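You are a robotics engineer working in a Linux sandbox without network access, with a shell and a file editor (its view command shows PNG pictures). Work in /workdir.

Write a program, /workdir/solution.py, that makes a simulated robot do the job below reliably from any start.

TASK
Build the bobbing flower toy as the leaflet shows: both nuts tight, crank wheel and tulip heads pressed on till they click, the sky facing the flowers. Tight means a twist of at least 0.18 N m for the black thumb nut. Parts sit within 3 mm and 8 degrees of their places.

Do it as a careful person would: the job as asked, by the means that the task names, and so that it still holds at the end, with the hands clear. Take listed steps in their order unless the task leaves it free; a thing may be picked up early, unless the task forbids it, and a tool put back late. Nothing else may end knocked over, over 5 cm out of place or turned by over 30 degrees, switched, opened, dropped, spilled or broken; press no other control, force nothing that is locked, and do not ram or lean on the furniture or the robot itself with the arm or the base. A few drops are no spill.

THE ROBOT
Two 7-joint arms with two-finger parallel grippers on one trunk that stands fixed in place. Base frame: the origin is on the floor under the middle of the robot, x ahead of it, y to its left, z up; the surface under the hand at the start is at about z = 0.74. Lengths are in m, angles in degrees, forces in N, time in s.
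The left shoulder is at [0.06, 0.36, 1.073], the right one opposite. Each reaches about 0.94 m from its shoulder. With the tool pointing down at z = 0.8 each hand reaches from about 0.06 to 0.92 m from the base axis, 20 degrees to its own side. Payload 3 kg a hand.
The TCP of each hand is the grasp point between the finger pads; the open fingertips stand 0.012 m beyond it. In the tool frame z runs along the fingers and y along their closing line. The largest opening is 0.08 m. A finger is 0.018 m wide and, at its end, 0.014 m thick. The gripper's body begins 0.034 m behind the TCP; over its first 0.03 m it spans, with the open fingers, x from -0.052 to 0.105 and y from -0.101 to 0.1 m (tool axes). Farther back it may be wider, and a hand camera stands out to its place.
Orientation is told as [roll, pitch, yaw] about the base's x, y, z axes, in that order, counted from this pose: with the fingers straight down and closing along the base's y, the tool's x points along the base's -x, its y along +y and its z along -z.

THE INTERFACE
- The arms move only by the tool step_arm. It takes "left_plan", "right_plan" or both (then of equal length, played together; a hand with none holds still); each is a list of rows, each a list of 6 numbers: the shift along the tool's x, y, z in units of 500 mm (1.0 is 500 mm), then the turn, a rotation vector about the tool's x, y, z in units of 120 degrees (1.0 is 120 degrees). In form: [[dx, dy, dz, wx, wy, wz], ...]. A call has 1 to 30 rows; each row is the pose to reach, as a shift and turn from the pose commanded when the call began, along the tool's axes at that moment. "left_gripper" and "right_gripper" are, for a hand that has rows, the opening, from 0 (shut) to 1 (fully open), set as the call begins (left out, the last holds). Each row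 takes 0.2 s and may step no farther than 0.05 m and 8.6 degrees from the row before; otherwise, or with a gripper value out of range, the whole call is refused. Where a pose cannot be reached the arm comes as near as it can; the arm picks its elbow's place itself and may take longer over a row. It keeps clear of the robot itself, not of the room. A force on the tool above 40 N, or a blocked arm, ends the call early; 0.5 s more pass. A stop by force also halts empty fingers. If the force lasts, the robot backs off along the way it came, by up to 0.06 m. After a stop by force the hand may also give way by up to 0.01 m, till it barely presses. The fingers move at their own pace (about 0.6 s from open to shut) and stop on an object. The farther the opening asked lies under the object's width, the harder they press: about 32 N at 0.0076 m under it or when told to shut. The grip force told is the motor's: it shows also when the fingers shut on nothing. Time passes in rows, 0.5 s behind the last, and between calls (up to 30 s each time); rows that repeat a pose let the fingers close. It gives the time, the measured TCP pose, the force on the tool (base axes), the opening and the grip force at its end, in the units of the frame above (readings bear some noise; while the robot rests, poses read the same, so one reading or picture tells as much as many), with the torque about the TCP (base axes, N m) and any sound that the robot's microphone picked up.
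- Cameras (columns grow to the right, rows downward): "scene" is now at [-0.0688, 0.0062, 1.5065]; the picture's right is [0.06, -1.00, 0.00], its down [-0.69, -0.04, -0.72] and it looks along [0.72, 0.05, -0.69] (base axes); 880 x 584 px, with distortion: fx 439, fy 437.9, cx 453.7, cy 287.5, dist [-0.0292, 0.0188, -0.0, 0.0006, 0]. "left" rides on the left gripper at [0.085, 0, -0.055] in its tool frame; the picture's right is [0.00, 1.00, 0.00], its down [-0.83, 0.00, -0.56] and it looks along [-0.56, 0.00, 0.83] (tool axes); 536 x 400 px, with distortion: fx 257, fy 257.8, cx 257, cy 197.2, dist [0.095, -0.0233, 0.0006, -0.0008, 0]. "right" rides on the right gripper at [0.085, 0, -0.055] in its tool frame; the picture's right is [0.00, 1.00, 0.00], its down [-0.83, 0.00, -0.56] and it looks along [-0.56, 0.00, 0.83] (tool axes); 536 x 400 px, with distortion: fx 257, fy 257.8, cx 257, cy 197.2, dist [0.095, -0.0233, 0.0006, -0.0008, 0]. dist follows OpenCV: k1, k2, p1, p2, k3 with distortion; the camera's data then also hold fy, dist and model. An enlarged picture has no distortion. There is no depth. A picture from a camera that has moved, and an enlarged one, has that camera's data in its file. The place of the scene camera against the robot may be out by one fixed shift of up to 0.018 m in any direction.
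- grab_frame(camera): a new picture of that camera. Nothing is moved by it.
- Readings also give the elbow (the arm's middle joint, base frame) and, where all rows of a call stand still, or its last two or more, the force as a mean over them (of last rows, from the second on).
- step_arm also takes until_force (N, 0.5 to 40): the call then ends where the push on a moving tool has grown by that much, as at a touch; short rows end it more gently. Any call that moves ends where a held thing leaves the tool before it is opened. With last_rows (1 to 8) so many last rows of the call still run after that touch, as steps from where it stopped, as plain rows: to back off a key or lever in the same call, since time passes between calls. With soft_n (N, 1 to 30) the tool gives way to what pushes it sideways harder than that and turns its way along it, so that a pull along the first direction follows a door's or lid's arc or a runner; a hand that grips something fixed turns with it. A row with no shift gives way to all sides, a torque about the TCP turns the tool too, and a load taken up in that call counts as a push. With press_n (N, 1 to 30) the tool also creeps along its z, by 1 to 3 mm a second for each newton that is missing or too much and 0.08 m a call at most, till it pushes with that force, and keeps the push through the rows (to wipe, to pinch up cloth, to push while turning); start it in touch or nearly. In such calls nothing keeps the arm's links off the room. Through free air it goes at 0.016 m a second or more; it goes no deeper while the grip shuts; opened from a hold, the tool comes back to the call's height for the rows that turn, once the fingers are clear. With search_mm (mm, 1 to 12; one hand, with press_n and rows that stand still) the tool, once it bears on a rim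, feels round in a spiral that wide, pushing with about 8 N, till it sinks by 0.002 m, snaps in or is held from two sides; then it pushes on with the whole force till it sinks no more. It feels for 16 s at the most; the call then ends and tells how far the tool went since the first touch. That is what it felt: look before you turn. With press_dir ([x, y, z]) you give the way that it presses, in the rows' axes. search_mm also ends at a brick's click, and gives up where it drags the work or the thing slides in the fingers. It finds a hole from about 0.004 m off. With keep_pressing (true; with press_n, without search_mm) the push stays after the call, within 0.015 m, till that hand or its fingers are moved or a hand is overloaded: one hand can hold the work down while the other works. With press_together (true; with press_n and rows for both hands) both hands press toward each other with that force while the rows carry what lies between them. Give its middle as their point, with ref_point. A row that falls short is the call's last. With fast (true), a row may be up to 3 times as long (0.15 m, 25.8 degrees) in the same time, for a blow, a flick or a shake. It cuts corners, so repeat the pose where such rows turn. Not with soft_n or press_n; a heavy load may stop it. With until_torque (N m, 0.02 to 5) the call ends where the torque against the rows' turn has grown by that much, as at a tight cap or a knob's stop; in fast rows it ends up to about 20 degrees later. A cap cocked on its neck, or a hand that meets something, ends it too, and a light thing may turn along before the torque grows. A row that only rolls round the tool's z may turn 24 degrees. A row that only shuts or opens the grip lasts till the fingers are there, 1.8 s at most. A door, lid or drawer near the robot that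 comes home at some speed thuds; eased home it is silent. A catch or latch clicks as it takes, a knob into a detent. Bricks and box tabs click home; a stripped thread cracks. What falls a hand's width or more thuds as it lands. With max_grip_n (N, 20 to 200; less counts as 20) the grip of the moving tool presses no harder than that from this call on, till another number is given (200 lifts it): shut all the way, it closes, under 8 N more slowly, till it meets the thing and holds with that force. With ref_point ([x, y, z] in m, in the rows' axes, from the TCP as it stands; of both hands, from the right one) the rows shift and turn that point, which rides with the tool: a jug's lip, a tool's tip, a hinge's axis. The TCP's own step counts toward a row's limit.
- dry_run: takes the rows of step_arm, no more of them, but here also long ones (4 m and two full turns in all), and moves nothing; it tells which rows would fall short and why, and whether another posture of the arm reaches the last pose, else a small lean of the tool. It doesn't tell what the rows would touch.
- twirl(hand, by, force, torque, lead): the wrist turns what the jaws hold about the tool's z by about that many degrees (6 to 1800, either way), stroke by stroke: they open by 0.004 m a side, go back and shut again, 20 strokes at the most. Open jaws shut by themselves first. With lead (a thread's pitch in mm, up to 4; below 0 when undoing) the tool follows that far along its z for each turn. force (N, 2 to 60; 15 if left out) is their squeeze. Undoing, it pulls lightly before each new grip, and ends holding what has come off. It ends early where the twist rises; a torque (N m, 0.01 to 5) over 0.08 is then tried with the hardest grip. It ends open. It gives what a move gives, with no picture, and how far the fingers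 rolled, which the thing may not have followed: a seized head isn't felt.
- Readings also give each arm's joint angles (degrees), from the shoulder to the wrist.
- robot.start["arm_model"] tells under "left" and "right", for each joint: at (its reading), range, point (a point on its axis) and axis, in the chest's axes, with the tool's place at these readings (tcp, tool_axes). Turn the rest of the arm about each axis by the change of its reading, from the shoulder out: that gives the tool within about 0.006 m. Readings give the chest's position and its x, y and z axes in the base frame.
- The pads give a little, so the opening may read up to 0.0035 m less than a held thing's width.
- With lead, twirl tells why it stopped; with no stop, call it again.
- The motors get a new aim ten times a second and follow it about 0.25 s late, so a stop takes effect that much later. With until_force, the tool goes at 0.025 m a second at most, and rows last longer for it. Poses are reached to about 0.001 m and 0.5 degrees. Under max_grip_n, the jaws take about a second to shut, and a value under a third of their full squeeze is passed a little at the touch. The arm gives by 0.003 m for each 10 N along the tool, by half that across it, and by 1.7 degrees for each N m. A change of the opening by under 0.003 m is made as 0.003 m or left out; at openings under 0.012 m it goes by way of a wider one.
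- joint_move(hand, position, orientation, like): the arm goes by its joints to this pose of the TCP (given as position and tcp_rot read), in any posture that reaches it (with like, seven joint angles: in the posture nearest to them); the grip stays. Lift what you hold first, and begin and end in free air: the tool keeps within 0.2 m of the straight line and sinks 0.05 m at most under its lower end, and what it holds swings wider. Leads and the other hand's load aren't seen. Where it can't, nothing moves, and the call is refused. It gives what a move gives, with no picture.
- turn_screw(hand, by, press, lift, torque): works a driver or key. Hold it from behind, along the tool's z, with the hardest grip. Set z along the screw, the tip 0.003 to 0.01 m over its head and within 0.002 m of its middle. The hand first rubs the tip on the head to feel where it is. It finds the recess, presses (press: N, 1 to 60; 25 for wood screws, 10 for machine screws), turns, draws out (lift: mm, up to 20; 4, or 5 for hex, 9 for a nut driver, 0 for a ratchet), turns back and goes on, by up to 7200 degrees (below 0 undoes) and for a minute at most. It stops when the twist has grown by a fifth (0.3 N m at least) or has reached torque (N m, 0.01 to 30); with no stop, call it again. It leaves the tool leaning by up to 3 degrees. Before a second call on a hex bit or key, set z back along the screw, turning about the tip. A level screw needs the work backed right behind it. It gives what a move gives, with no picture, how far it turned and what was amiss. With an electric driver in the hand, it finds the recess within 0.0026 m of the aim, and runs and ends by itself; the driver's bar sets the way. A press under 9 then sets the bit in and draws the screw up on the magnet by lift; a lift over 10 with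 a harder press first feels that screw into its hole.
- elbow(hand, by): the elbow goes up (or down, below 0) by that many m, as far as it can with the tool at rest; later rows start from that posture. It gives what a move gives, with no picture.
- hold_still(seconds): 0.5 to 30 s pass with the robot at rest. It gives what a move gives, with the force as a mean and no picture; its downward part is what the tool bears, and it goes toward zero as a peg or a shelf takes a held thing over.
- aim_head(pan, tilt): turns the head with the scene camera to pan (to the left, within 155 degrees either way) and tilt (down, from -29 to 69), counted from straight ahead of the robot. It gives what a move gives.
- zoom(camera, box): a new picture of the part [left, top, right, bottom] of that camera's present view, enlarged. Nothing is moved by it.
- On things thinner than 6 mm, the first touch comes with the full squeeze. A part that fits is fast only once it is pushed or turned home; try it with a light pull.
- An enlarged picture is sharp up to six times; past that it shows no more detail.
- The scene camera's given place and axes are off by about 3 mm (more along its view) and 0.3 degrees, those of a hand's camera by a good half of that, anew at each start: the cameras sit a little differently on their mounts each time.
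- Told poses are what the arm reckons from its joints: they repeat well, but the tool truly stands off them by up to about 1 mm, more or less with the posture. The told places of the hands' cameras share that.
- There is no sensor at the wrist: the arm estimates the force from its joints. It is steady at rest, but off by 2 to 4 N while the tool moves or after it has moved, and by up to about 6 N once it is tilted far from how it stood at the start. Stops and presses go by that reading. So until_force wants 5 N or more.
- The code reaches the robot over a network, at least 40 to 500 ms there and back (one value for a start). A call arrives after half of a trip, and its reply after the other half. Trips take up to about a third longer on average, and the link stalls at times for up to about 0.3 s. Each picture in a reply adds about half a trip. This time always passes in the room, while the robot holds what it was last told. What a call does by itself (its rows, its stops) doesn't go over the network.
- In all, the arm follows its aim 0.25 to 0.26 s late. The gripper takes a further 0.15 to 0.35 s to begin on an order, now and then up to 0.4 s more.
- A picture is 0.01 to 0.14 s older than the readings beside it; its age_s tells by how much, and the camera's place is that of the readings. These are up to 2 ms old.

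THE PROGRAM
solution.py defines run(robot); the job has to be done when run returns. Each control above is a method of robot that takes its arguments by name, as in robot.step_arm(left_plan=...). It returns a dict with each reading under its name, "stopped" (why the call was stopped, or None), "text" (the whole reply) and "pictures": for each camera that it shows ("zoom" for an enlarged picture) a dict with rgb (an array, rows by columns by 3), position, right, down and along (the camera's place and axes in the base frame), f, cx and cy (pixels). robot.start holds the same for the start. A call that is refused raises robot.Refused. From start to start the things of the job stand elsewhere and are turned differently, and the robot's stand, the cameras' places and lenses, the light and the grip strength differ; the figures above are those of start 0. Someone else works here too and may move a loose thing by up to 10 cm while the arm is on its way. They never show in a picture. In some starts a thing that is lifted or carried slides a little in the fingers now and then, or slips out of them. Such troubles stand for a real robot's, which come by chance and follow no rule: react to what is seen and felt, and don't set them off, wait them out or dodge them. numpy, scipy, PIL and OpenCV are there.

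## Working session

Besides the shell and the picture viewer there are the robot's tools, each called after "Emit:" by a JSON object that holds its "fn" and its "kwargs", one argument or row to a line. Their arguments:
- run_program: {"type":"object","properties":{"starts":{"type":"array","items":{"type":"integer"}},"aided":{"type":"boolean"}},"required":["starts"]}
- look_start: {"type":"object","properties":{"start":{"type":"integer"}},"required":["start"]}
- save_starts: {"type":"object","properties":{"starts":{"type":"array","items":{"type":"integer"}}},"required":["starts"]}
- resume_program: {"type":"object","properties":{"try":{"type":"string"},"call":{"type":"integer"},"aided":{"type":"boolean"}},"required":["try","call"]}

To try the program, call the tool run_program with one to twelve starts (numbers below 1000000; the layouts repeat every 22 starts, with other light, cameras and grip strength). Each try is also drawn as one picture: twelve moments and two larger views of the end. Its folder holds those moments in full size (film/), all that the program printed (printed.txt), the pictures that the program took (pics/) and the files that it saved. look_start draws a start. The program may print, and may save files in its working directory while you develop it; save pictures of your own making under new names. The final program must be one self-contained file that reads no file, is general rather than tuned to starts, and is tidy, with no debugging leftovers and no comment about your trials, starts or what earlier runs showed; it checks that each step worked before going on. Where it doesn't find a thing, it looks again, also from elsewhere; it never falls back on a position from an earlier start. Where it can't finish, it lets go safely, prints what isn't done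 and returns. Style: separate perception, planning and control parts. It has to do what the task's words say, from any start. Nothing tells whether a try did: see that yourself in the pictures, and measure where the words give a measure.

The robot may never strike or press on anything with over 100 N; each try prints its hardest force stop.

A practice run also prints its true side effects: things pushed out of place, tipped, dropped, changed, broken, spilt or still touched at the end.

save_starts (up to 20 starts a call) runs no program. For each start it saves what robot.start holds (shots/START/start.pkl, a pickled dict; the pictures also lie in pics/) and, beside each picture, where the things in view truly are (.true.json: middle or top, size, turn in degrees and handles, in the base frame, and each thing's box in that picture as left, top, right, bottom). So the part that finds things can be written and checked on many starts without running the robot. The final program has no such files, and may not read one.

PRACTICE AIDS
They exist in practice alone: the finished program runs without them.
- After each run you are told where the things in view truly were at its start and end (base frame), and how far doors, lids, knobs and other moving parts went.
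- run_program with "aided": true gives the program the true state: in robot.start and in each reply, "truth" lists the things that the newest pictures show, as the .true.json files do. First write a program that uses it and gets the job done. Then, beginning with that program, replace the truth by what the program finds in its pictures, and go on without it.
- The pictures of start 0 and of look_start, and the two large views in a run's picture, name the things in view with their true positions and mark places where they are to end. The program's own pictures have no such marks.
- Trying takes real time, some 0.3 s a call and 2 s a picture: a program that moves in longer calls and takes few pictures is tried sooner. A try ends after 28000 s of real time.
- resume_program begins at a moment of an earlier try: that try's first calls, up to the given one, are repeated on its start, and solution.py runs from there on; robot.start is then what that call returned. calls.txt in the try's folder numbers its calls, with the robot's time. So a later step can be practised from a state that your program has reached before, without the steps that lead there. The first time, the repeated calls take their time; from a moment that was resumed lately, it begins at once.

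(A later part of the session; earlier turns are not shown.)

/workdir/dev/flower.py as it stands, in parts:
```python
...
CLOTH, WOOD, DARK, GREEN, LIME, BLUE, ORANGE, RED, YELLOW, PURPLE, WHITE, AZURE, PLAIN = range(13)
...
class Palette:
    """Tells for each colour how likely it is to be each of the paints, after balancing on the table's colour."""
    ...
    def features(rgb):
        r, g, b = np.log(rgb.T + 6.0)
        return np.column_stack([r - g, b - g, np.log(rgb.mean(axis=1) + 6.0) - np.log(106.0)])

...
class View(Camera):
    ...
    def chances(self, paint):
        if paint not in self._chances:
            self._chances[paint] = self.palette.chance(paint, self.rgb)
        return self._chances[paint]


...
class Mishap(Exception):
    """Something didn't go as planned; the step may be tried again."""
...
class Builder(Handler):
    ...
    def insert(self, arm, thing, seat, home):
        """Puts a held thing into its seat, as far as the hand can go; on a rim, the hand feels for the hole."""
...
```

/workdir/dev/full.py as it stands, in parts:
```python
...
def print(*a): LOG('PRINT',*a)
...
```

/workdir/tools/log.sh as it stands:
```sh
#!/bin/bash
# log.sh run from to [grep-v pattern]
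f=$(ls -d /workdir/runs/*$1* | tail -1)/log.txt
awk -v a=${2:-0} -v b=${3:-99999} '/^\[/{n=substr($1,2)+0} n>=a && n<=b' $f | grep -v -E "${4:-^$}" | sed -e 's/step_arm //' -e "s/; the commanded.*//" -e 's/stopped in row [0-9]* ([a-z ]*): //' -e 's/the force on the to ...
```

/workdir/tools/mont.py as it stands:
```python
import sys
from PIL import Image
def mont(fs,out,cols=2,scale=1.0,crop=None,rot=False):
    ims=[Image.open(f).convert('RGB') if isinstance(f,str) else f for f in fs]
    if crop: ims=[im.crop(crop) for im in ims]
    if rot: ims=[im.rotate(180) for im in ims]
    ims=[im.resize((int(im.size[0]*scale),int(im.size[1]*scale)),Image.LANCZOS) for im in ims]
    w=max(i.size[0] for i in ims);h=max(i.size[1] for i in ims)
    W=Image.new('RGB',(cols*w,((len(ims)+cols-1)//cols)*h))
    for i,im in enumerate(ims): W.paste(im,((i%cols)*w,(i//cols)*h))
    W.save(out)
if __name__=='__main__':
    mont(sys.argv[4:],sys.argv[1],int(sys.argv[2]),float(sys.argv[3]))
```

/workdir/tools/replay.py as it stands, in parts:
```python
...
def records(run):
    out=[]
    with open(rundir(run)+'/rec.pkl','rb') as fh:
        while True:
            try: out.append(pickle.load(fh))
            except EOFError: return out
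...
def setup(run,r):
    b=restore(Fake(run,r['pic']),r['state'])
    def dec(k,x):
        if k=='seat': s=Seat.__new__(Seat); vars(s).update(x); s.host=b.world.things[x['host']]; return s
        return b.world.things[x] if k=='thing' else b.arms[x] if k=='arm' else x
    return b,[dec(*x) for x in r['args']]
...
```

```bash
cd /workdir; python - <<'E'
import sys; sys.path.insert(0,'tools')
from mont import mont
from PIL import Image
fs=[f'runs/042_start{s}/ov/{n:04d}.jpg' for s,n in [(201,568),(201,569),(202,244),(203,444),(203,445),(202,622)]]
mont([Image.open(f) for f in fs],'pics/a.png',3)
E
W=180 tools/log.sh 042_start203 430 445 'stem s0' | grep -E "fit|pick|place|gripper: 0.0"; W=180 tools/log.sh 042_start202 225 240 | grep -vE "fit .* s0.[89]"
```

```text
[430] misfit yellow tulip out -213.7 beside 340.8 askew 2.6
 pick right [ 767.2 -297.5 755. ] yaw 31 lean 15>31 open 56 back [-12. -7. 53.] cost 0.0 in-part [-0. 0. 15.]
 place right [744.8 41.4 970.6] yaw 42 lean 13>50 open 56 back [ -8. -10. 54.] cost 0.0 in-part [ 0. -0. 15.] 0.5s
[432] fit [432] yellow tulip s0.92 n115 d[-2.6 -0.5 0.2 0. -0.1 5.7] {}
[435] fit [435] yellow tulip s0.65 n116 d[ 0.1 -0.2 -0.5 0. 0. -1.2] {}
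[435] fit [435] yellow tulip s0.70 n115 d[-1.7 -2.1 -0.5 0. 0. 10.8] {}
[435] fit [435] yellow tulip s0.57 n130 d[-1.4 -1.7 -0.7 -0. 0. 5.1] {}
[435] fit [435] yellow tulip s0.69 n109 d[ -5.3 -2. -0.5 0. 0. -13. ] {}
[436] right 1 {right_gripper: 0.0} [ 764.6 -298.2 755.2] yaw 31 lean 15>30 F [-1.2 0.7 -0.7] o 33.1 
[439] fit [439] yellow tulip s0.51 n96 d[-0.2 -0.2 -0.3 0. 0.3 0. ] {}
[439] fit [439] yellow tulip s0.72 n134 d[-2.9 -0.4 2.8 -0.2 9. 0. ] {}
 pick held
 place right [741. 40.4 972.6] yaw 22 lean 21>24 open 55 back [-18. -8. 51.] cost 0.0 in-part [ 0. -4. 17.] 0.0s
[441] fit [441] yellow tulip s0.69 n91 d[-0.2 -0. 0.2 0.5 0.4 -0.4] {}
[441] fit [441] yellow tulip s0.83 n132 d[-1.3 -0.1 1.2 0.6 0.7 0.2] {}
[445] fit [444, 445] yellow tulip s0.29 n151 d[-0. 0. -0.2 -0. -0.2 0.2] {left: [0.3, 0.8, -2.9]}
[445] fit [444, 445] yellow tulip s0.76 n179 d[ 3.2 0.3 -2.4 -0.6 -8.8 -0. ] {left: [0.5, 0.9, -0.9]}
[445] fit [444, 445] grp s0.80 n204 d[-0.5 0. 2. -2.5 0.4 0. ] {left: [-0.3, 0.1, -0.3]}
[445] fit [444, 445] grp s0.93 n234 d[-0.7 0.8 1.5 -2.4 0.3 0. ] {left: [0.4, 0.6, 0.1]}
[445] fit [444, 445] yellow tulip s0.78 n180 d[-0.2 -0.1 0.3 0.2 -1.1 -1.3] | grp s0.92 n232 d[-0.1 0. 0. 0.1 -0.1 0. ] {left: [0.3, 0.6, 0.1]}
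[225] left 24 {left_gripper: 1.0} [ 399.1 549.1 1001.6] yaw -25 lean 0>129 F [1. 0.8 1.3] o 79.8 (J, [-28, -22, -1, 153, -1, 49, -53]) 
[225] === checkpoint i6 call 225
[225] install crank wheel
[225] misfit crank wheel out -383.4 beside 74.0 askew 25.3
[225] plan crank wheel
[225] -> plan 
 pick left [711. 285.3 775. ] yaw -74 lean 0>148 open 70 back [ 0. -0. 55.] cost 2.3 in-part [9. 0. 4.]
 place left [567.5 -92.5 768.1] yaw -135 lean 0>-135 open 70 back [ 0. 0. 55.] cost 0.0 in-part [9. 0. 4.] 4.5s
[225] take crank wheel
[226] right 20 {right_gripper: 1.0} [ 469.1 -453.8 998.9] yaw 9 lean 0>65 F [1.5 1.5 0. ] o 79.8 (J, [8, -18, -21, 148, -8, 49, -16]) 
[227] right 9 {} [ 400.3 -550. 1000.4] yaw 25 lean 0>0 F [1.6 1.3 0.2] o 79.8 
[228] left 26 {left_gripper: 0.875} [710.2 284.2 830.4] yaw -74 lean 0>132 F [-0.1 1.2 0.6] o 69.9 (J, [-6, 38, 14, 102, -13, 42, -59]) 
[230] left 1 {} [708.2 284.4 819.6] yaw -75 lean 0>-30 F [-0.2 0.6 0.7] o 69.9 
[231] left 7 {until_force: 8} [708.2 284.8 775.8] yaw -74 lean 0>-146 F [0.3 0.4 1.8] o 69.9 
[233] left 1 {left_gripper: 0.0} [708.2 284.7 775.9] yaw -74 lean 0>-146 F [0.4 0.5 1.7] o 47.7 
[234] left 6 {} [707.6 284.3 810.3] yaw -74 lean 0>-146 F [ 0.4 1.5 -1.6] o 47.7 
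[234] carry
[235] left 23 {} [566.9 -91.9 818.7] yaw -135 lean 0>-72 F [0.3 1.5 0.4] o 47.7 (J, [18, 46, 28, 95, -28, 46, -77]) 
[237] left 6 {until_force: 8} [568.2 -92.4 782.4] yaw -135 lean 1>154 F [0.1 0. 0.4] o 47.7 
[237] put_down left
[238] left 14 {until_force: 6} [568.4 -92.9 767.8] yaw -135 lean 1>-157 F [0.6 0.3 4.1] o 47.7 
[238] withdraw left
[239] left 1 {left_gripper: 0.875} [567.8 -92.7 766.6] yaw -135 lean 1>-157 F [0.6 0.4 1.6] o 69.9 
[240] left 10 {} [568. -92.5 821.7] yaw -135 lean 1>-157 F [-0.3 1.2 0.5] o 69.9 
[240] plan crank wheel
[240] -> plan 
 pick right [564.3 -95.7 768.1] yaw 45 lean 30>45 open 70 back [-19. -19. 48.] cost 0.0 in-part [13. 0. 4.]
 place right [ 719.8 -108.2 804. ] yaw 81 lean 30>81 open 70 back [ -4. -27. 48.] cost 0.0 in-part [13. -0. 4.] 2.1s
[240] take crank wheel
```

View /workdir/pics/a.png

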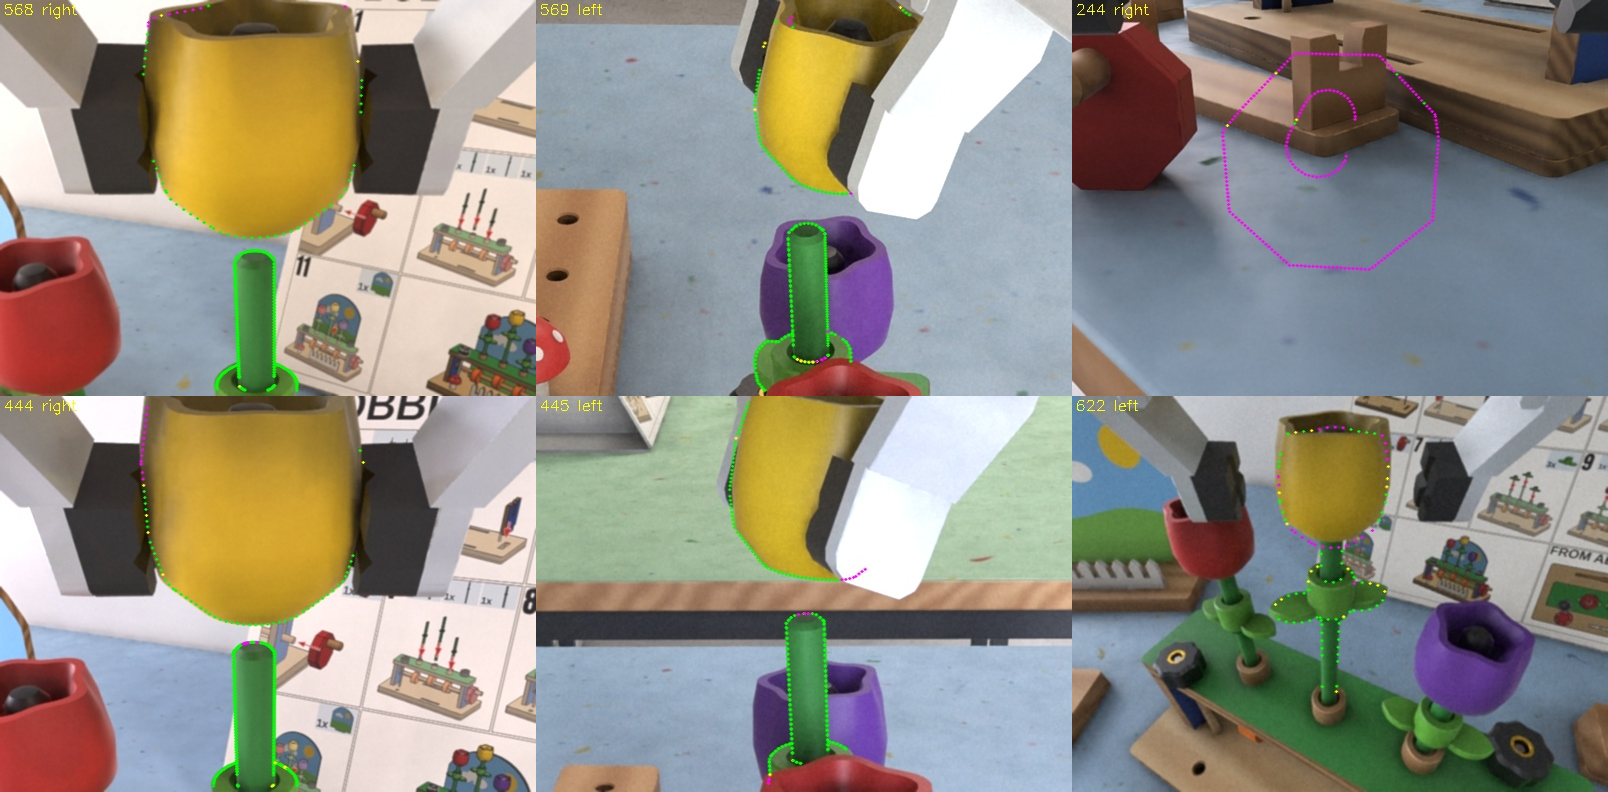

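```bash
cd /workdir; cat > /tmp/a.py <<'E'
import sys; sys.path.insert(0,'/workdir/tools')
from replay import *
VERB[0]=False
from PIL import Image
from mont import mont
ims=[]
for run,n,paint in [('042_start201',345,LIME),('042_start201',567,YELLOW),('042_start203',438,YELLOW),('042_start202',621,YELLOW),('042_start203',434,YELLOW),('042_start201',663,RED)]:
    r=[r for r in records(run) if r['n']==n][0]; b,a=setup(run,r); vs=[]
    _l=b.rig.look
    def lk(*x,**k): vs.append(_l(*x,**k)); raise Mishap()
    b.rig.look=lk
    try: getattr(b,r['name'])(*a)
    except Mishap: pass
    v=vs[0]; bal=v.rgb*(Palette.BALANCED_CLOTH/v.palette.cloth); f=Palette.features(bal.reshape(-1,3)).reshape(*bal.shape)
    ch=v.chances(paint); ims+=[Image.fromarray(np.clip(bal*1.2,0,255).astype('u1')),Image.fromarray((np.dstack([ch,ch,ch])*255).astype('u1'))]
    col=int(np.average(np.arange(536),weights=ch.sum(0))); ys=np.flatnonzero(ch[:,col]>.5)
    print(run,n,[ (int(y),*f[y,col].round(2).tolist()) for y in range(max(ys[0]-16,0),ys[0]+30,4)])
mont(ims,'/workdir/pics/a.png',4,.8)
E
python /tmp/a.py
```

```text
042_start201 345 [(72, -0.53, -0.39, -0.63), (76, -0.53, -0.39, -0.63), (80, -0.52, -0.4, -0.63), (84, -0.5, -0.38, -0.6), (88, -0.34, -0.35, -0.56), (92, 0.01, -0.21, -0.31), (96, 0.1, -0.17, -0.22), (100, 0.05, -0.2, -0.24), (104, -0.19, -0.49, -0.71), (108, -0.35, -0.61, -0.84), (112, -0.38, -0.65, -0.85), (116, -0.42, -0.72, -0.83)]
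042_start201 567 [(143, -0.33, -0.2, -0.68), (147, -0.21, 0.16, -0.06), (151, -0.21, 0.17, -0.1), (155, -0.12, 0.1, -0.17), (159, 0.09, -0.73, -0.42), (163, 0.11, -1.13, -0.45), (167, 0.13, -1.19, -0.43), (171, 0.13, -1.25, -0.4), (175, 0.13, -1.28, -0.37), (179, 0.13, -1.31, -0.37), (183, 0.13, -1.28, -0.35), (187, 0.13, -1.25, -0.34)]
042_start203 438 [(104, -0.2, 0.18, 0.0), (108, -0.2, 0.18, 0.02), (112, -0.2, 0.18, 0.01), (116, -0.18, 0.15, 0.02), (120, 0.12, -0.72, -0.3), (124, 0.14, -1.09, -0.34), (128, 0.15, -1.14, -0.33), (132, 0.16, -1.17, -0.31), (136, 0.16, -1.18, -0.29), (140, 0.16, -1.22, -0.29), (144, 0.16, -1.17, -0.27), (148, 0.16, -1.19, -0.26)]
042_start202 621 [(236, -0.12, -0.09, 0.14), (240, -0.15, -0.08, 0.08), (244, -0.22, -0.06, -0.09), (248, -0.28, -0.06, -0.21), (252, 0.03, -0.57, -0.3), (256, 0.13, -1.19, -0.37), (260, 0.15, -1.4, -0.41), (264, 0.14, -1.3, -0.35), (268, 0.15, -1.25, -0.32), (272, 0.14, -1.2, -0.28), (276, 0.15, -1.26, -0.29), (280, 0.14, -1.19, -0.26)]
042_start203 434 [(98, -0.13, 0.07, -0.53), (102, -0.13, 0.04, -0.6), (106, -0.08, -0.06, -0.73), (110, 0.02, -0.42, -0.77), (114, 0.03, -0.56, -0.72), (118, 0.05, -0.65, -0.7), (122, 0.07, -0.69, -0.69), (126, 0.08, -0.76, -0.68), (130, 0.1, -0.8, -0.62), (134, 0.11, -0.84, -0.53), (138, 0.1, -0.9, -0.51), (142, 0.12, -0.91, -0.48)]
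042_start201 663 [(122, -0.02, 0.04, -1.13), (126, -0.03, 0.03, -1.15), (130, -0.03, 0.04, -1.14), (134, 0.09, 0.02, -1.22), (138, 0.6, 0.06, -1.72), (142, 0.77, 0.0, -1.8), (146, 0.79, 0.0, -0.9), (150, 0.89, -0.01, -0.75), (154, 0.9, -0.03, -0.72), (158, 0.9, -0.02, -0.65), (162, 0.89, -0.02, -0.61), (166, 0.9, -0.01, -0.58)]
```

View /workdir/pics/a.png

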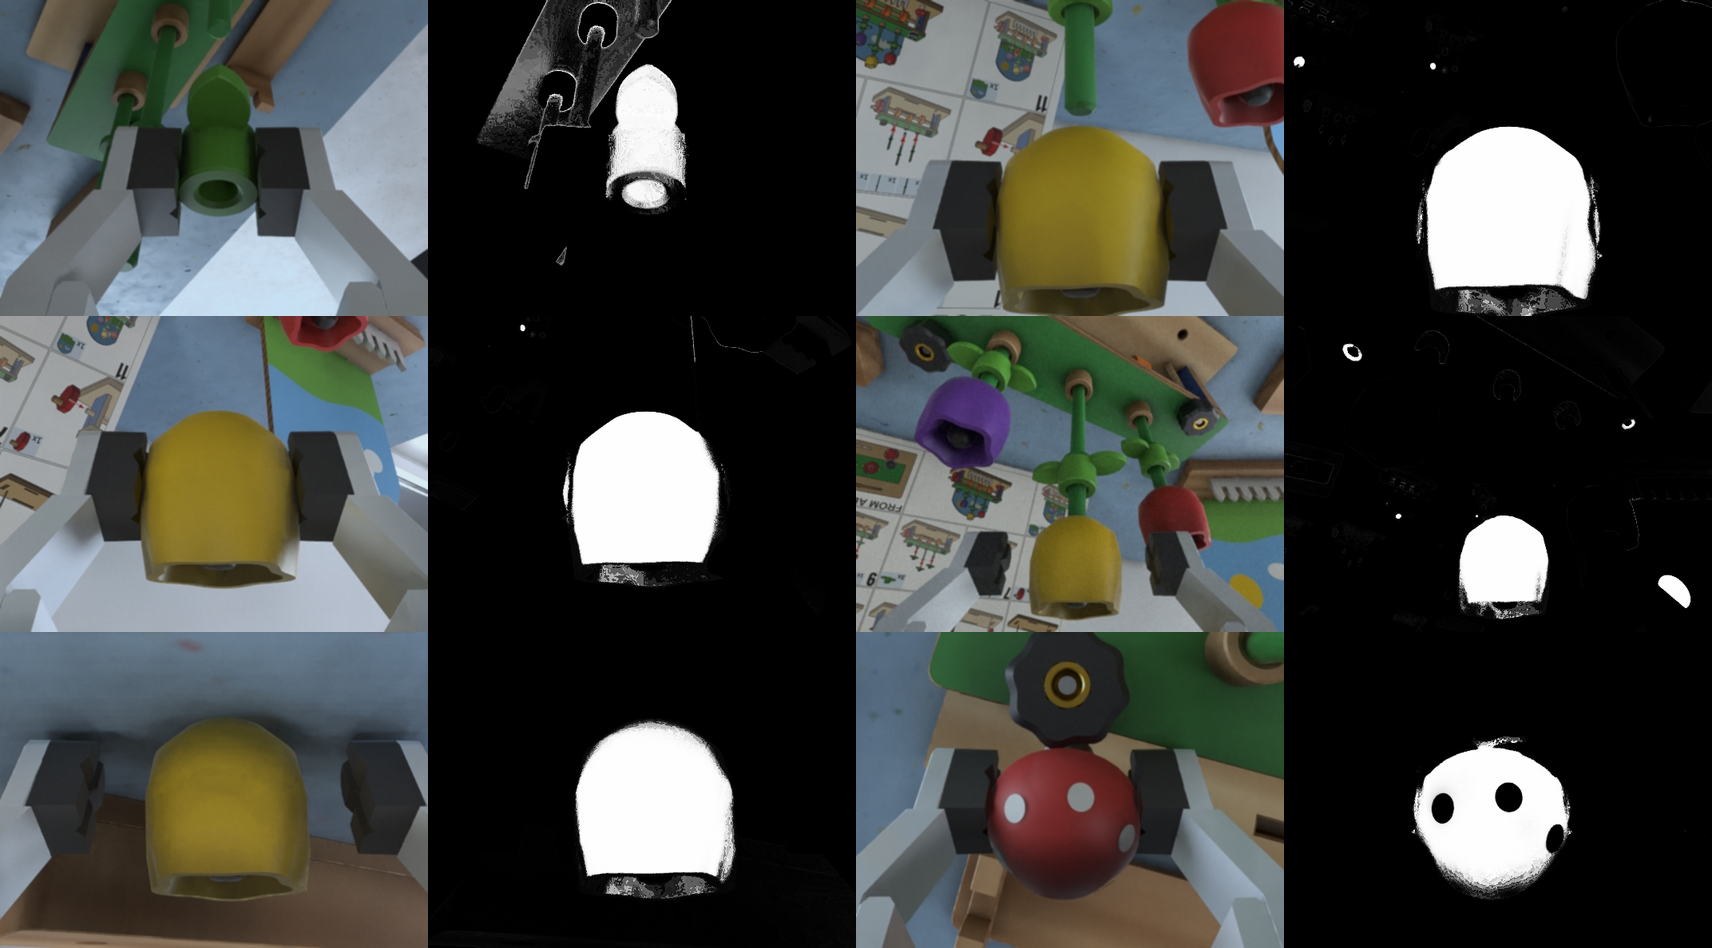

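```bash
cd /workdir && ls && wc -l src/*.py
```

```text
dev
pics
runs
shots
solution.py
src
start0
tools
   110 src/10_geometry.py
   244 src/20_shapes.py
   141 src/25_things.py
   346 src/30_vision.py
   201 src/35_world.py
   473 src/50_planning.py
   157 src/60_control.py
   584 src/70_job.py
    46 src/80_steps.py
  2302 total
```

```bash
cd /workdir && cat src/10_geometry.py src/20_shapes.py
```

```text
"""Builds the bobbing flower toy as its leaflet shows.

The file has six parts: geometry, the shapes of the things, perception, planning, control and the job.
Poses are 4 x 4 matrices in the robot's base frame, in metres; shapes are written in millimetres.
"""
import copy
import itertools

import cv2
import numpy as np
from scipy.spatial import cKDTree
from scipy.spatial.transform import Rotation

# ======================================================================================================
# Geometry
# ======================================================================================================

MM = 0.001
X, Y, Z = np.eye(3)
TABLE = 0.74


def unit(v):
    v = np.asarray(v, float)
    return v / np.maximum(np.linalg.norm(v, axis=-1, keepdims=True), 1e-12)


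def norm(v):
    return float(np.linalg.norm(v))


def wrap(angle):
    return (angle + 180.0) % 360.0 - 180.0


def angle_between(a, b):
    return float(np.degrees(np.arccos(np.clip(unit(a) @ unit(b), -1, 1))))


def heading(v):
    return float(np.degrees(np.arctan2(v[1], v[0])))


def shift(*offset):
    T = np.eye(4)
    T[:3, 3] = np.ravel(offset)
    return T


def turn(axis, degrees):
    """A turn about an axis through the origin."""
    T = np.eye(4)
    T[:3, :3] = cv2.Rodrigues(unit(axis) * np.radians(degrees))[0]
    return T


def turn_about(point, rotation):
    """The same turn, about a point."""
    return shift(point) @ rotation @ shift(-np.asarray(point))


def turn_onto(a, b):
    """The smallest turn that takes the direction a to the direction b."""
    axis = np.cross(a, b)
    if norm(axis) < 1e-9:
        axis = np.cross(a, X if abs(unit(a)[0]) < 0.9 else Y)
    return turn(axis, angle_between(a, b))


def turn_vector(T):
    """The rotation vector of a pose, in degrees."""
    return Rotation.from_matrix(T[:3, :3]).as_rotvec(degrees=True)


def twist(six):
    """The pose for a shift and a rotation vector in radians."""
    return shift(six[:3]) @ turn(six[3:], np.degrees(norm(six[3:])))


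def inverse(T):
    out = np.eye(4)
    out[:3, :3] = T[:3, :3].T
    out[:3, 3] = -T[:3, :3].T @ T[:3, 3]
    return out


def between(a, b, share):
    """The pose that lies at that share of the way from a to b."""
    change = inverse(a) @ b
    return a @ twist(share * np.append(at(change), np.radians(turn_vector(change))))


def apply(T, points):
    return np.asarray(points, float) @ T[:3, :3].T + T[:3, 3]


def at(T):
    return T[:3, 3].copy()


def at_mm(x, y, z):
    return shift(x * MM, y * MM, z * MM)


def grid(*axes):
    return np.array(list(itertools.product(*axes)), float)


def steps(low, high, step):
    return np.linspace(low, high, int(round((high - low) / step)) + 1)


# ======================================================================================================
# Shapes
# ======================================================================================================

CLOTH, WOOD, DARK, GREEN, LIME, BLUE, ORANGE, RED, YELLOW, PURPLE, WHITE, AZURE, PLAIN = range(13)


class Loft:
    """A surface spanned by rings of equally many points (mm), with one paint for each band between two rings."""

    def __init__(self, rings, paints, place=None, inlay=False):
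        rings = np.asarray(rings, float) * MM
        if place is not None:
            rings = apply(place, rings)
        bands, n = len(rings) - 1, rings.shape[1]
        ahead = np.roll(rings, -1, axis=1)
        self.quads = np.stack([rings[:-1], ahead[:-1], ahead[1:], rings[1:]], axis=2).reshape(-1, 4, 3)
        self.paint = np.repeat(np.broadcast_to(paints, bands), n)
        self.inlay = inlay
        face = np.arange(bands * n).reshape(bands, n)
        rimmed = np.vstack([-np.ones((1, n), int), face, -np.ones((1, n), int)])
        self.edges = np.vstack([np.stack([rings, ahead], axis=2).reshape(-1, 2, 3),
                                np.stack([rings[:-1], rings[1:]], axis=2).reshape(-1, 2, 3)])
        self.sides = np.vstack([np.stack([rimmed[:-1], rimmed[1:]], axis=2).reshape(-1, 2),
                                np.stack([np.roll(face, 1, axis=1), face], axis=2).reshape(-1, 2)])

    def moved(self, T):
        twin = copy.copy(self)
        twin.quads, twin.edges = apply(T, self.quads), apply(T, self.edges)
        return twin


class Shape:
    """Several lofts as one rigid thing: faces and edges to look for, boxes and points to keep clear of."""

    def __init__(self, *lofts):
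        self.lofts = lofts
        firsts = np.cumsum([0] + [len(loft.quads) for loft in lofts])
        self.quads = np.vstack([loft.quads for loft in lofts])
        self.paint = np.concatenate([loft.paint for loft in lofts])
        self.inlay = np.concatenate([np.full(len(loft.quads), loft.inlay) for loft in lofts])
        across = np.cross(self.quads[:, 2] - self.quads[:, 0], self.quads[:, 3] - self.quads[:, 1])
        self.normal, self.areas = unit(across), np.linalg.norm(across, axis=1) / 2
        self.centre = self.quads.mean(axis=1)
        self.edges = np.vstack([loft.edges for loft in lofts])
        self.sides = np.vstack([np.where(loft.sides < 0, -1, loft.sides + first)
                                for loft, first in zip(lofts, firsts)])
        solid = [loft.quads.reshape(-1, 3) for loft in lofts if not loft.inlay]
        self.boxes = np.array([[points.min(axis=0), points.max(axis=0)] for points in solid])
        self.corners = grid(*zip(self.boxes[:, 0].min(axis=0), self.boxes[:, 1].max(axis=0)))
        self.middle = self.corners.mean(axis=0)
        self.radius = norm(self.corners[0] - self.middle)
        self._cloud = None

    @property
    def cloud(self):
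        """Points on the surface, about 3 mm apart."""
        if self._cloud is None:
            patches = []
            for a, b, c, d in self.quads[~self.inlay]:
                s = np.linspace(0, 1, 2 + int(max(norm(b - a), norm(c - d)) / 0.003))[:, None, None]
                t = np.linspace(0, 1, 2 + int(max(norm(d - a), norm(c - b)) / 0.003))[None, :, None]
                patches.append(((a + (b - a) * s) * (1 - t) + (d + (c - d) * s) * t).reshape(-1, 3))
            points = np.vstack(patches)
            outermost_first = points[np.argsort(-np.linalg.norm(points - self.middle, axis=1))]
            kept = np.unique(np.round(outermost_first / 0.003).astype(int), axis=0, return_index=True)[1]
            self._cloud = outermost_first[kept]
        return self._cloud


def joined(placed):
    return Shape(*[loft.moved(T) for shape, T in placed for loft in shape.lofts])


def ring(outline, z):
    outline = np.asarray(outline, float)
    return np.column_stack([outline, np.broadcast_to(z, len(outline))])


def circle(radius, n=24, centre=(0, 0)):
    a = np.arange(n) * 2 * np.pi / n
    radius = np.asarray(radius, float) * 2 / (1 + np.cos(np.pi / n))
    return np.column_stack([radius * np.cos(a), radius * np.sin(a)]) + centre


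def rectangle(length, width, centre=(0, 0), rounding=0.0):
    arc = np.radians([0, 30, 60, 90] if rounding else [0])
    points = [(sx * (length / 2 - rounding) + rounding * np.cos(a + k * np.pi / 2),
               sy * (width / 2 - rounding) + rounding * np.sin(a + k * np.pi / 2))
              for k, (sx, sy) in enumerate([(1, 1), (-1, 1), (-1, -1), (1, -1)]) for a in arc]
    return np.array(points) + centre


def prism(outline, low, high, paints, place=None):
    """A star-shaped, counter-clockwise outline drawn out along z; paints are for bottom, side and top."""
    hub = np.broadcast_to(np.mean(outline, axis=0), np.shape(outline))
    return Loft([ring(hub, low), ring(outline, low), ring(outline, high), ring(hub, high)], paints, place)


def lathe(profile, paints, place=None, n=24):
    """A body of revolution from (radius, z) pairs that run outward along the bottom, up, and back in."""
    return Loft([ring(circle(r, n), z) for r, z in profile], paints, place)


def lobed(profile, paints, lobes):
    """A body of revolution from (radius, depth of its lobes, z) triples."""
    wave = np.cos(np.arange(6 * lobes) * np.pi / 3)
    return Loft([ring(circle(r + depth * wave, len(wave)), z) for r, depth, z in profile], paints)


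def inlay(outline, z, paint, place=None):
    """A patch, such as the mouth of a hole, that shows through the face just above it."""
    hub = np.broadcast_to(np.mean(outline, axis=0), np.shape(outline))
    return Loft([ring(outline, z), ring(hub, z)], paint, place, inlay=True)


ALONG_X = turn(Y, 90) @ turn(Z, 90)   # takes an outline's x, y to y, z and draws it out along x
UPRIGHT = turn(X, 90)                 # takes an outline's x, y to x, z and draws it out along -y
SIDES = (-1, 1)
HALF_TURN = turn(Z, 180)
STUDS, PITCH = ((-92, -20), (92, 20)), 1.0


def base_shape():
    mouths = [rectangle(12.5, 40.8, (115 * side, 0)) for side in SIDES]
    mouths += [rectangle(60.8, 6.7, (30, -50)), rectangle(90.8, 6.7, (0, 52)), circle(4.15, 12, (-85, -48))]
    studs = [lathe([(3, 20), (3, 85), (3, 115.5), (1.8, 117), (0, 117)], [PLAIN, WHITE, WHITE, WHITE],
                   at_mm(*stud, 0), 12) for stud in STUDS]
    return Shape(prism(rectangle(289.6, 131.6, rounding=5), 0, 20, WOOD), *studs,
                 *[inlay(mouth, 19.1, DARK) for mouth in mouths])


def wall_shape():
    prong = np.array([(5.8, 48.6), (27.6, 48.6), (27.6, 85.6), (9.2, 85.6), (5.8, 80)])
    outlines = [rectangle(55.2, 34.2, (0, 31.5)), rectangle(39.2, 14, (0, 7.4)), prong, prong[::-1] * (-1, 1)]
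    return Shape(*[prism(outline, -6, 6, [BLUE, WOOD, BLUE], ALONG_X) for outline in outlines])


def camshaft_shape():
    shaft = lathe([(0, -126.5), (4, -126.5), (5, -125.5), (5, 139.5), (4, 140.5), (0, 140.5)], WOOD, ALONG_X, 16)
    collars = [lathe([(0, -2.1), (8.7, -2.1), (8.7, 2.1), (0, 2.1)], WOOD, at_mm(105.6 * side, 0, 0) @ ALONG_X, 16)
               for side in SIDES]
    cams = [lathe([(0, -8.1), (16.1, -8.1), (16.9, -7.3), (16.9, 7.3), (16.1, 8.1), (0, 8.1)], ORANGE,
                  turn(X, -120 * k) @ at_mm(52 * k, 0, 5) @ ALONG_X) for k in (-1, 0, 1)]
    return Shape(shaft, *collars, *cams)


def deck_shape():
    bushes = [lathe([(9, 12), (9, 25.3), (8.2, 26.1), (6, 26.1), (4.2, 24.3), (4.2, 12), (0, 12)],
                    [WOOD] * 4 + [DARK] * 2, at_mm(52 * k, 0, 0), 20) for k in (-1, 0, 1)]
    holes = [inlay(circle(3.3, 12, stud), 12, DARK) for stud in STUDS]
    return Shape(prism(rectangle(255.6, 55.7, rounding=4.7), 0, 12, [WOOD, WOOD, GREEN]), *bushes, *holes)


def nut_shape():
    return Shape(lobed([(3.3, 0, 0), (4.9, 0, 0), (11.5, 0.7, 0), (13.1, 0.7, 1.5), (13.1, 0.7, 14.5), (11.5, 0.7, 16),
                        (4.9, 0, 16), (3.3, 0, 16), (3.3, 0, 0)], [WOOD] + [DARK] * 5 + [WOOD, PLAIN], 8))


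def crank_shape():
    corners = np.radians(22.5 + 45 * np.arange(8))
    return Shape(prism(26.05 * np.column_stack([np.cos(corners), np.sin(corners)]), 0, 17.5, RED, ALONG_X),
                 lathe([(5.8, 17.5), (5.8, 38), (4.6, 39.2), (0, 39.2)], WOOD, at_mm(0, 0, 14.3) @ ALONG_X, 16))


def stem_shape(length):
    return Shape(lathe([(0, 0), (2.9, 0), (3.85, 1), (3.85, length - 0.7), (2.9, length + 0.3), (0, length + 0.3)],
                       GREEN, n=16),
                 lathe([(0, -3), (7.25, -3), (7.25, 0), (0, 0)], GREEN, at_mm(0, 0, length - 44), 16))


def leaf_shape():
    edge = [(7, 5.6), (11, 6.9), (15, 7), (19, 5.6), (22, 3.3)]
    blade = [(x, -y) for x, y in edge] + [(24.2, 0)] + edge[::-1]
    hub = lathe([(4.3, 0), (8.9, 0), (8.9, 14.3), (8.2, 15), (4.3, 15), (4.3, 0)], [LIME] * 4 + [PLAIN])
    return Shape(hub, prism(blade, 0, 3.5, LIME), prism(blade, 0, 3.5, LIME, HALF_TURN))


def tulip_shape(paint):
    return Shape(lobed([(0, 0, 0), (9.5, 0, 0), (15.6, 0.1, 6), (17.1, 0.2, 12), (16.8, 0.4, 22), (14.1, 1.5, 30),
                        (11.9, 1.5, 30), (9, 0, 18), (0, 0, 18)], [paint] * 6 + [PLAIN] * 2, 5))


def toadstool_shape():
    return Shape(lathe([(0, 0), (3, 0), (4, 1), (4, 14), (7.05, 14), (7.05, 31), (0, 31)], WHITE, n=16),
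                 lathe([(0, 31), (15.6, 31), (17, 33.5), (16, 39), (12.7, 43), (9.8, 46), (4, 47.6), (0, 48)], RED))


def fence_shape():
    picket = np.array([(-6, 20), (6, 20), (6, 44.5), (0, 52.5), (-6, 44.5)])
    outlines = [rectangle(132, 14.2, (0, 21.1)), rectangle(60, 14, (0, 7))] + [picket + (20 * k, 0) for k in range(-3, 4)]
    return Shape(*[prism(outline, -3, 3, WHITE, UPRIGHT) for outline in outlines])


def sky_shape():
    a = np.linspace(1.08, -1.08, 15)
    arch = np.vstack([[(-94.7, 90), (94.7, 90)], np.column_stack([107.4 * np.sin(a), 98.2 + 107.7 * np.cos(a)])])
    panels = [(arch, AZURE), (rectangle(189.4, 30, (0, 75)), PLAIN), (rectangle(189.4, 46, (0, 37)), LIME),
              (rectangle(90, 14, (0, 7)), LIME)]
    return Shape(*[prism(outline, -3, 3, [WOOD, WOOD, paint], UPRIGHT) for outline, paint in panels],
                 inlay(circle(21.1, 24, (43.7, 155)), 3, YELLOW, UPRIGHT))


def block_shape(length, width, height, centre=(0, 0)):
    return Shape(prism(rectangle(length, width, centre, 4), 0, height, WOOD))


def cradle_shape():
    posts = [prism(rectangle(10, 14, (82 * u, 13 * v)), 0, 41, WOOD) for u in SIDES for v in SIDES]
    return Shape(prism(rectangle(188.5, 43, rounding=3), 0, 9, WOOD), *posts)


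def leaflet_shape():
    return Shape(*[prism(rectangle(420, high - low, (0, (high + low) / 2)), -1, 1, paint, turn(X, -30) @ UPRIGHT)
                   for low, high, paint in ((0, 100, WHITE), (100, 297, PLAIN))])


def finger_shape():
    """One finger as its own camera sees it, with its pad's face at y = 0."""
    def block(upper, lower, paint):
        rings = [ring([(x - 0.45, near), (x - 0.45, far), (-x - 0.45, far), (-x - 0.45, near)], z)
                 for z, near, far, x in (upper, lower)]
        return Loft([rings[0] * 0 + rings[0].mean(axis=0), *rings, rings[1] * 0 + rings[1].mean(axis=0)], paint)

    return Shape(block((-5.25, -0.3, 3, 9.15), (9.6, -0.3, 3, 9), PLAIN),
                 block((-5.25, 3, 9.43, 9.15), (9.6, 3, 9.45, 9), DARK),
                 block((-5.25, 9.43, 14.44, 9.15), (9.6, 9.45, 14.3, 9), WHITE),
                 block((-26, 16, 26, 10.5), (-5.25, 8.4, 15.4, 9.45), PLAIN))


# The hand behind its fingers, as boxes in the tool frame: x from, to, y from, to, z from, to.
HAND_BOXES = MM * np.array([(-20, 20, -101, 101, -64, -34), (-24, 24, -104, 104, -112, -64),
                            (-53, -20, -17, 17, -82, -44), (74, 109, -13, 13, -84, -49), (24, 80, -7, 7, -100, -70),
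                            (-46, 46, -46, 46, -250, -108), (0, 75, -92, 92, -152, -113)]
                           ).reshape(-1, 3, 2).transpose(0, 2, 1)
FINGER_BOXES = MM * np.array([(-9, 9, 0, 14.5, -5, 12), (-9.5, 9.5, 8, 19, -12, -5), (-10, 10, 10, 23, -18, -12),
                              (-10.5, 10.5, 10, 26.5, -30, -18), (-10.5, 10.5, 0, 26.5, -34, -30)]
                             ).reshape(-1, 3, 2).transpose(0, 2, 1)
FINGER = finger_shape()
LIMB = Shape(lathe([(0, -70), (50, -55), (72, -10), (72, 370), (55, 425), (0, 445)], PLAIN, n=8))
HAND = Shape(*[prism(rectangle(*(high - low)[:2], (high + low)[:2] / 2), low[2], high[2], PLAIN)
               for low, high in HAND_BOXES / MM])
```

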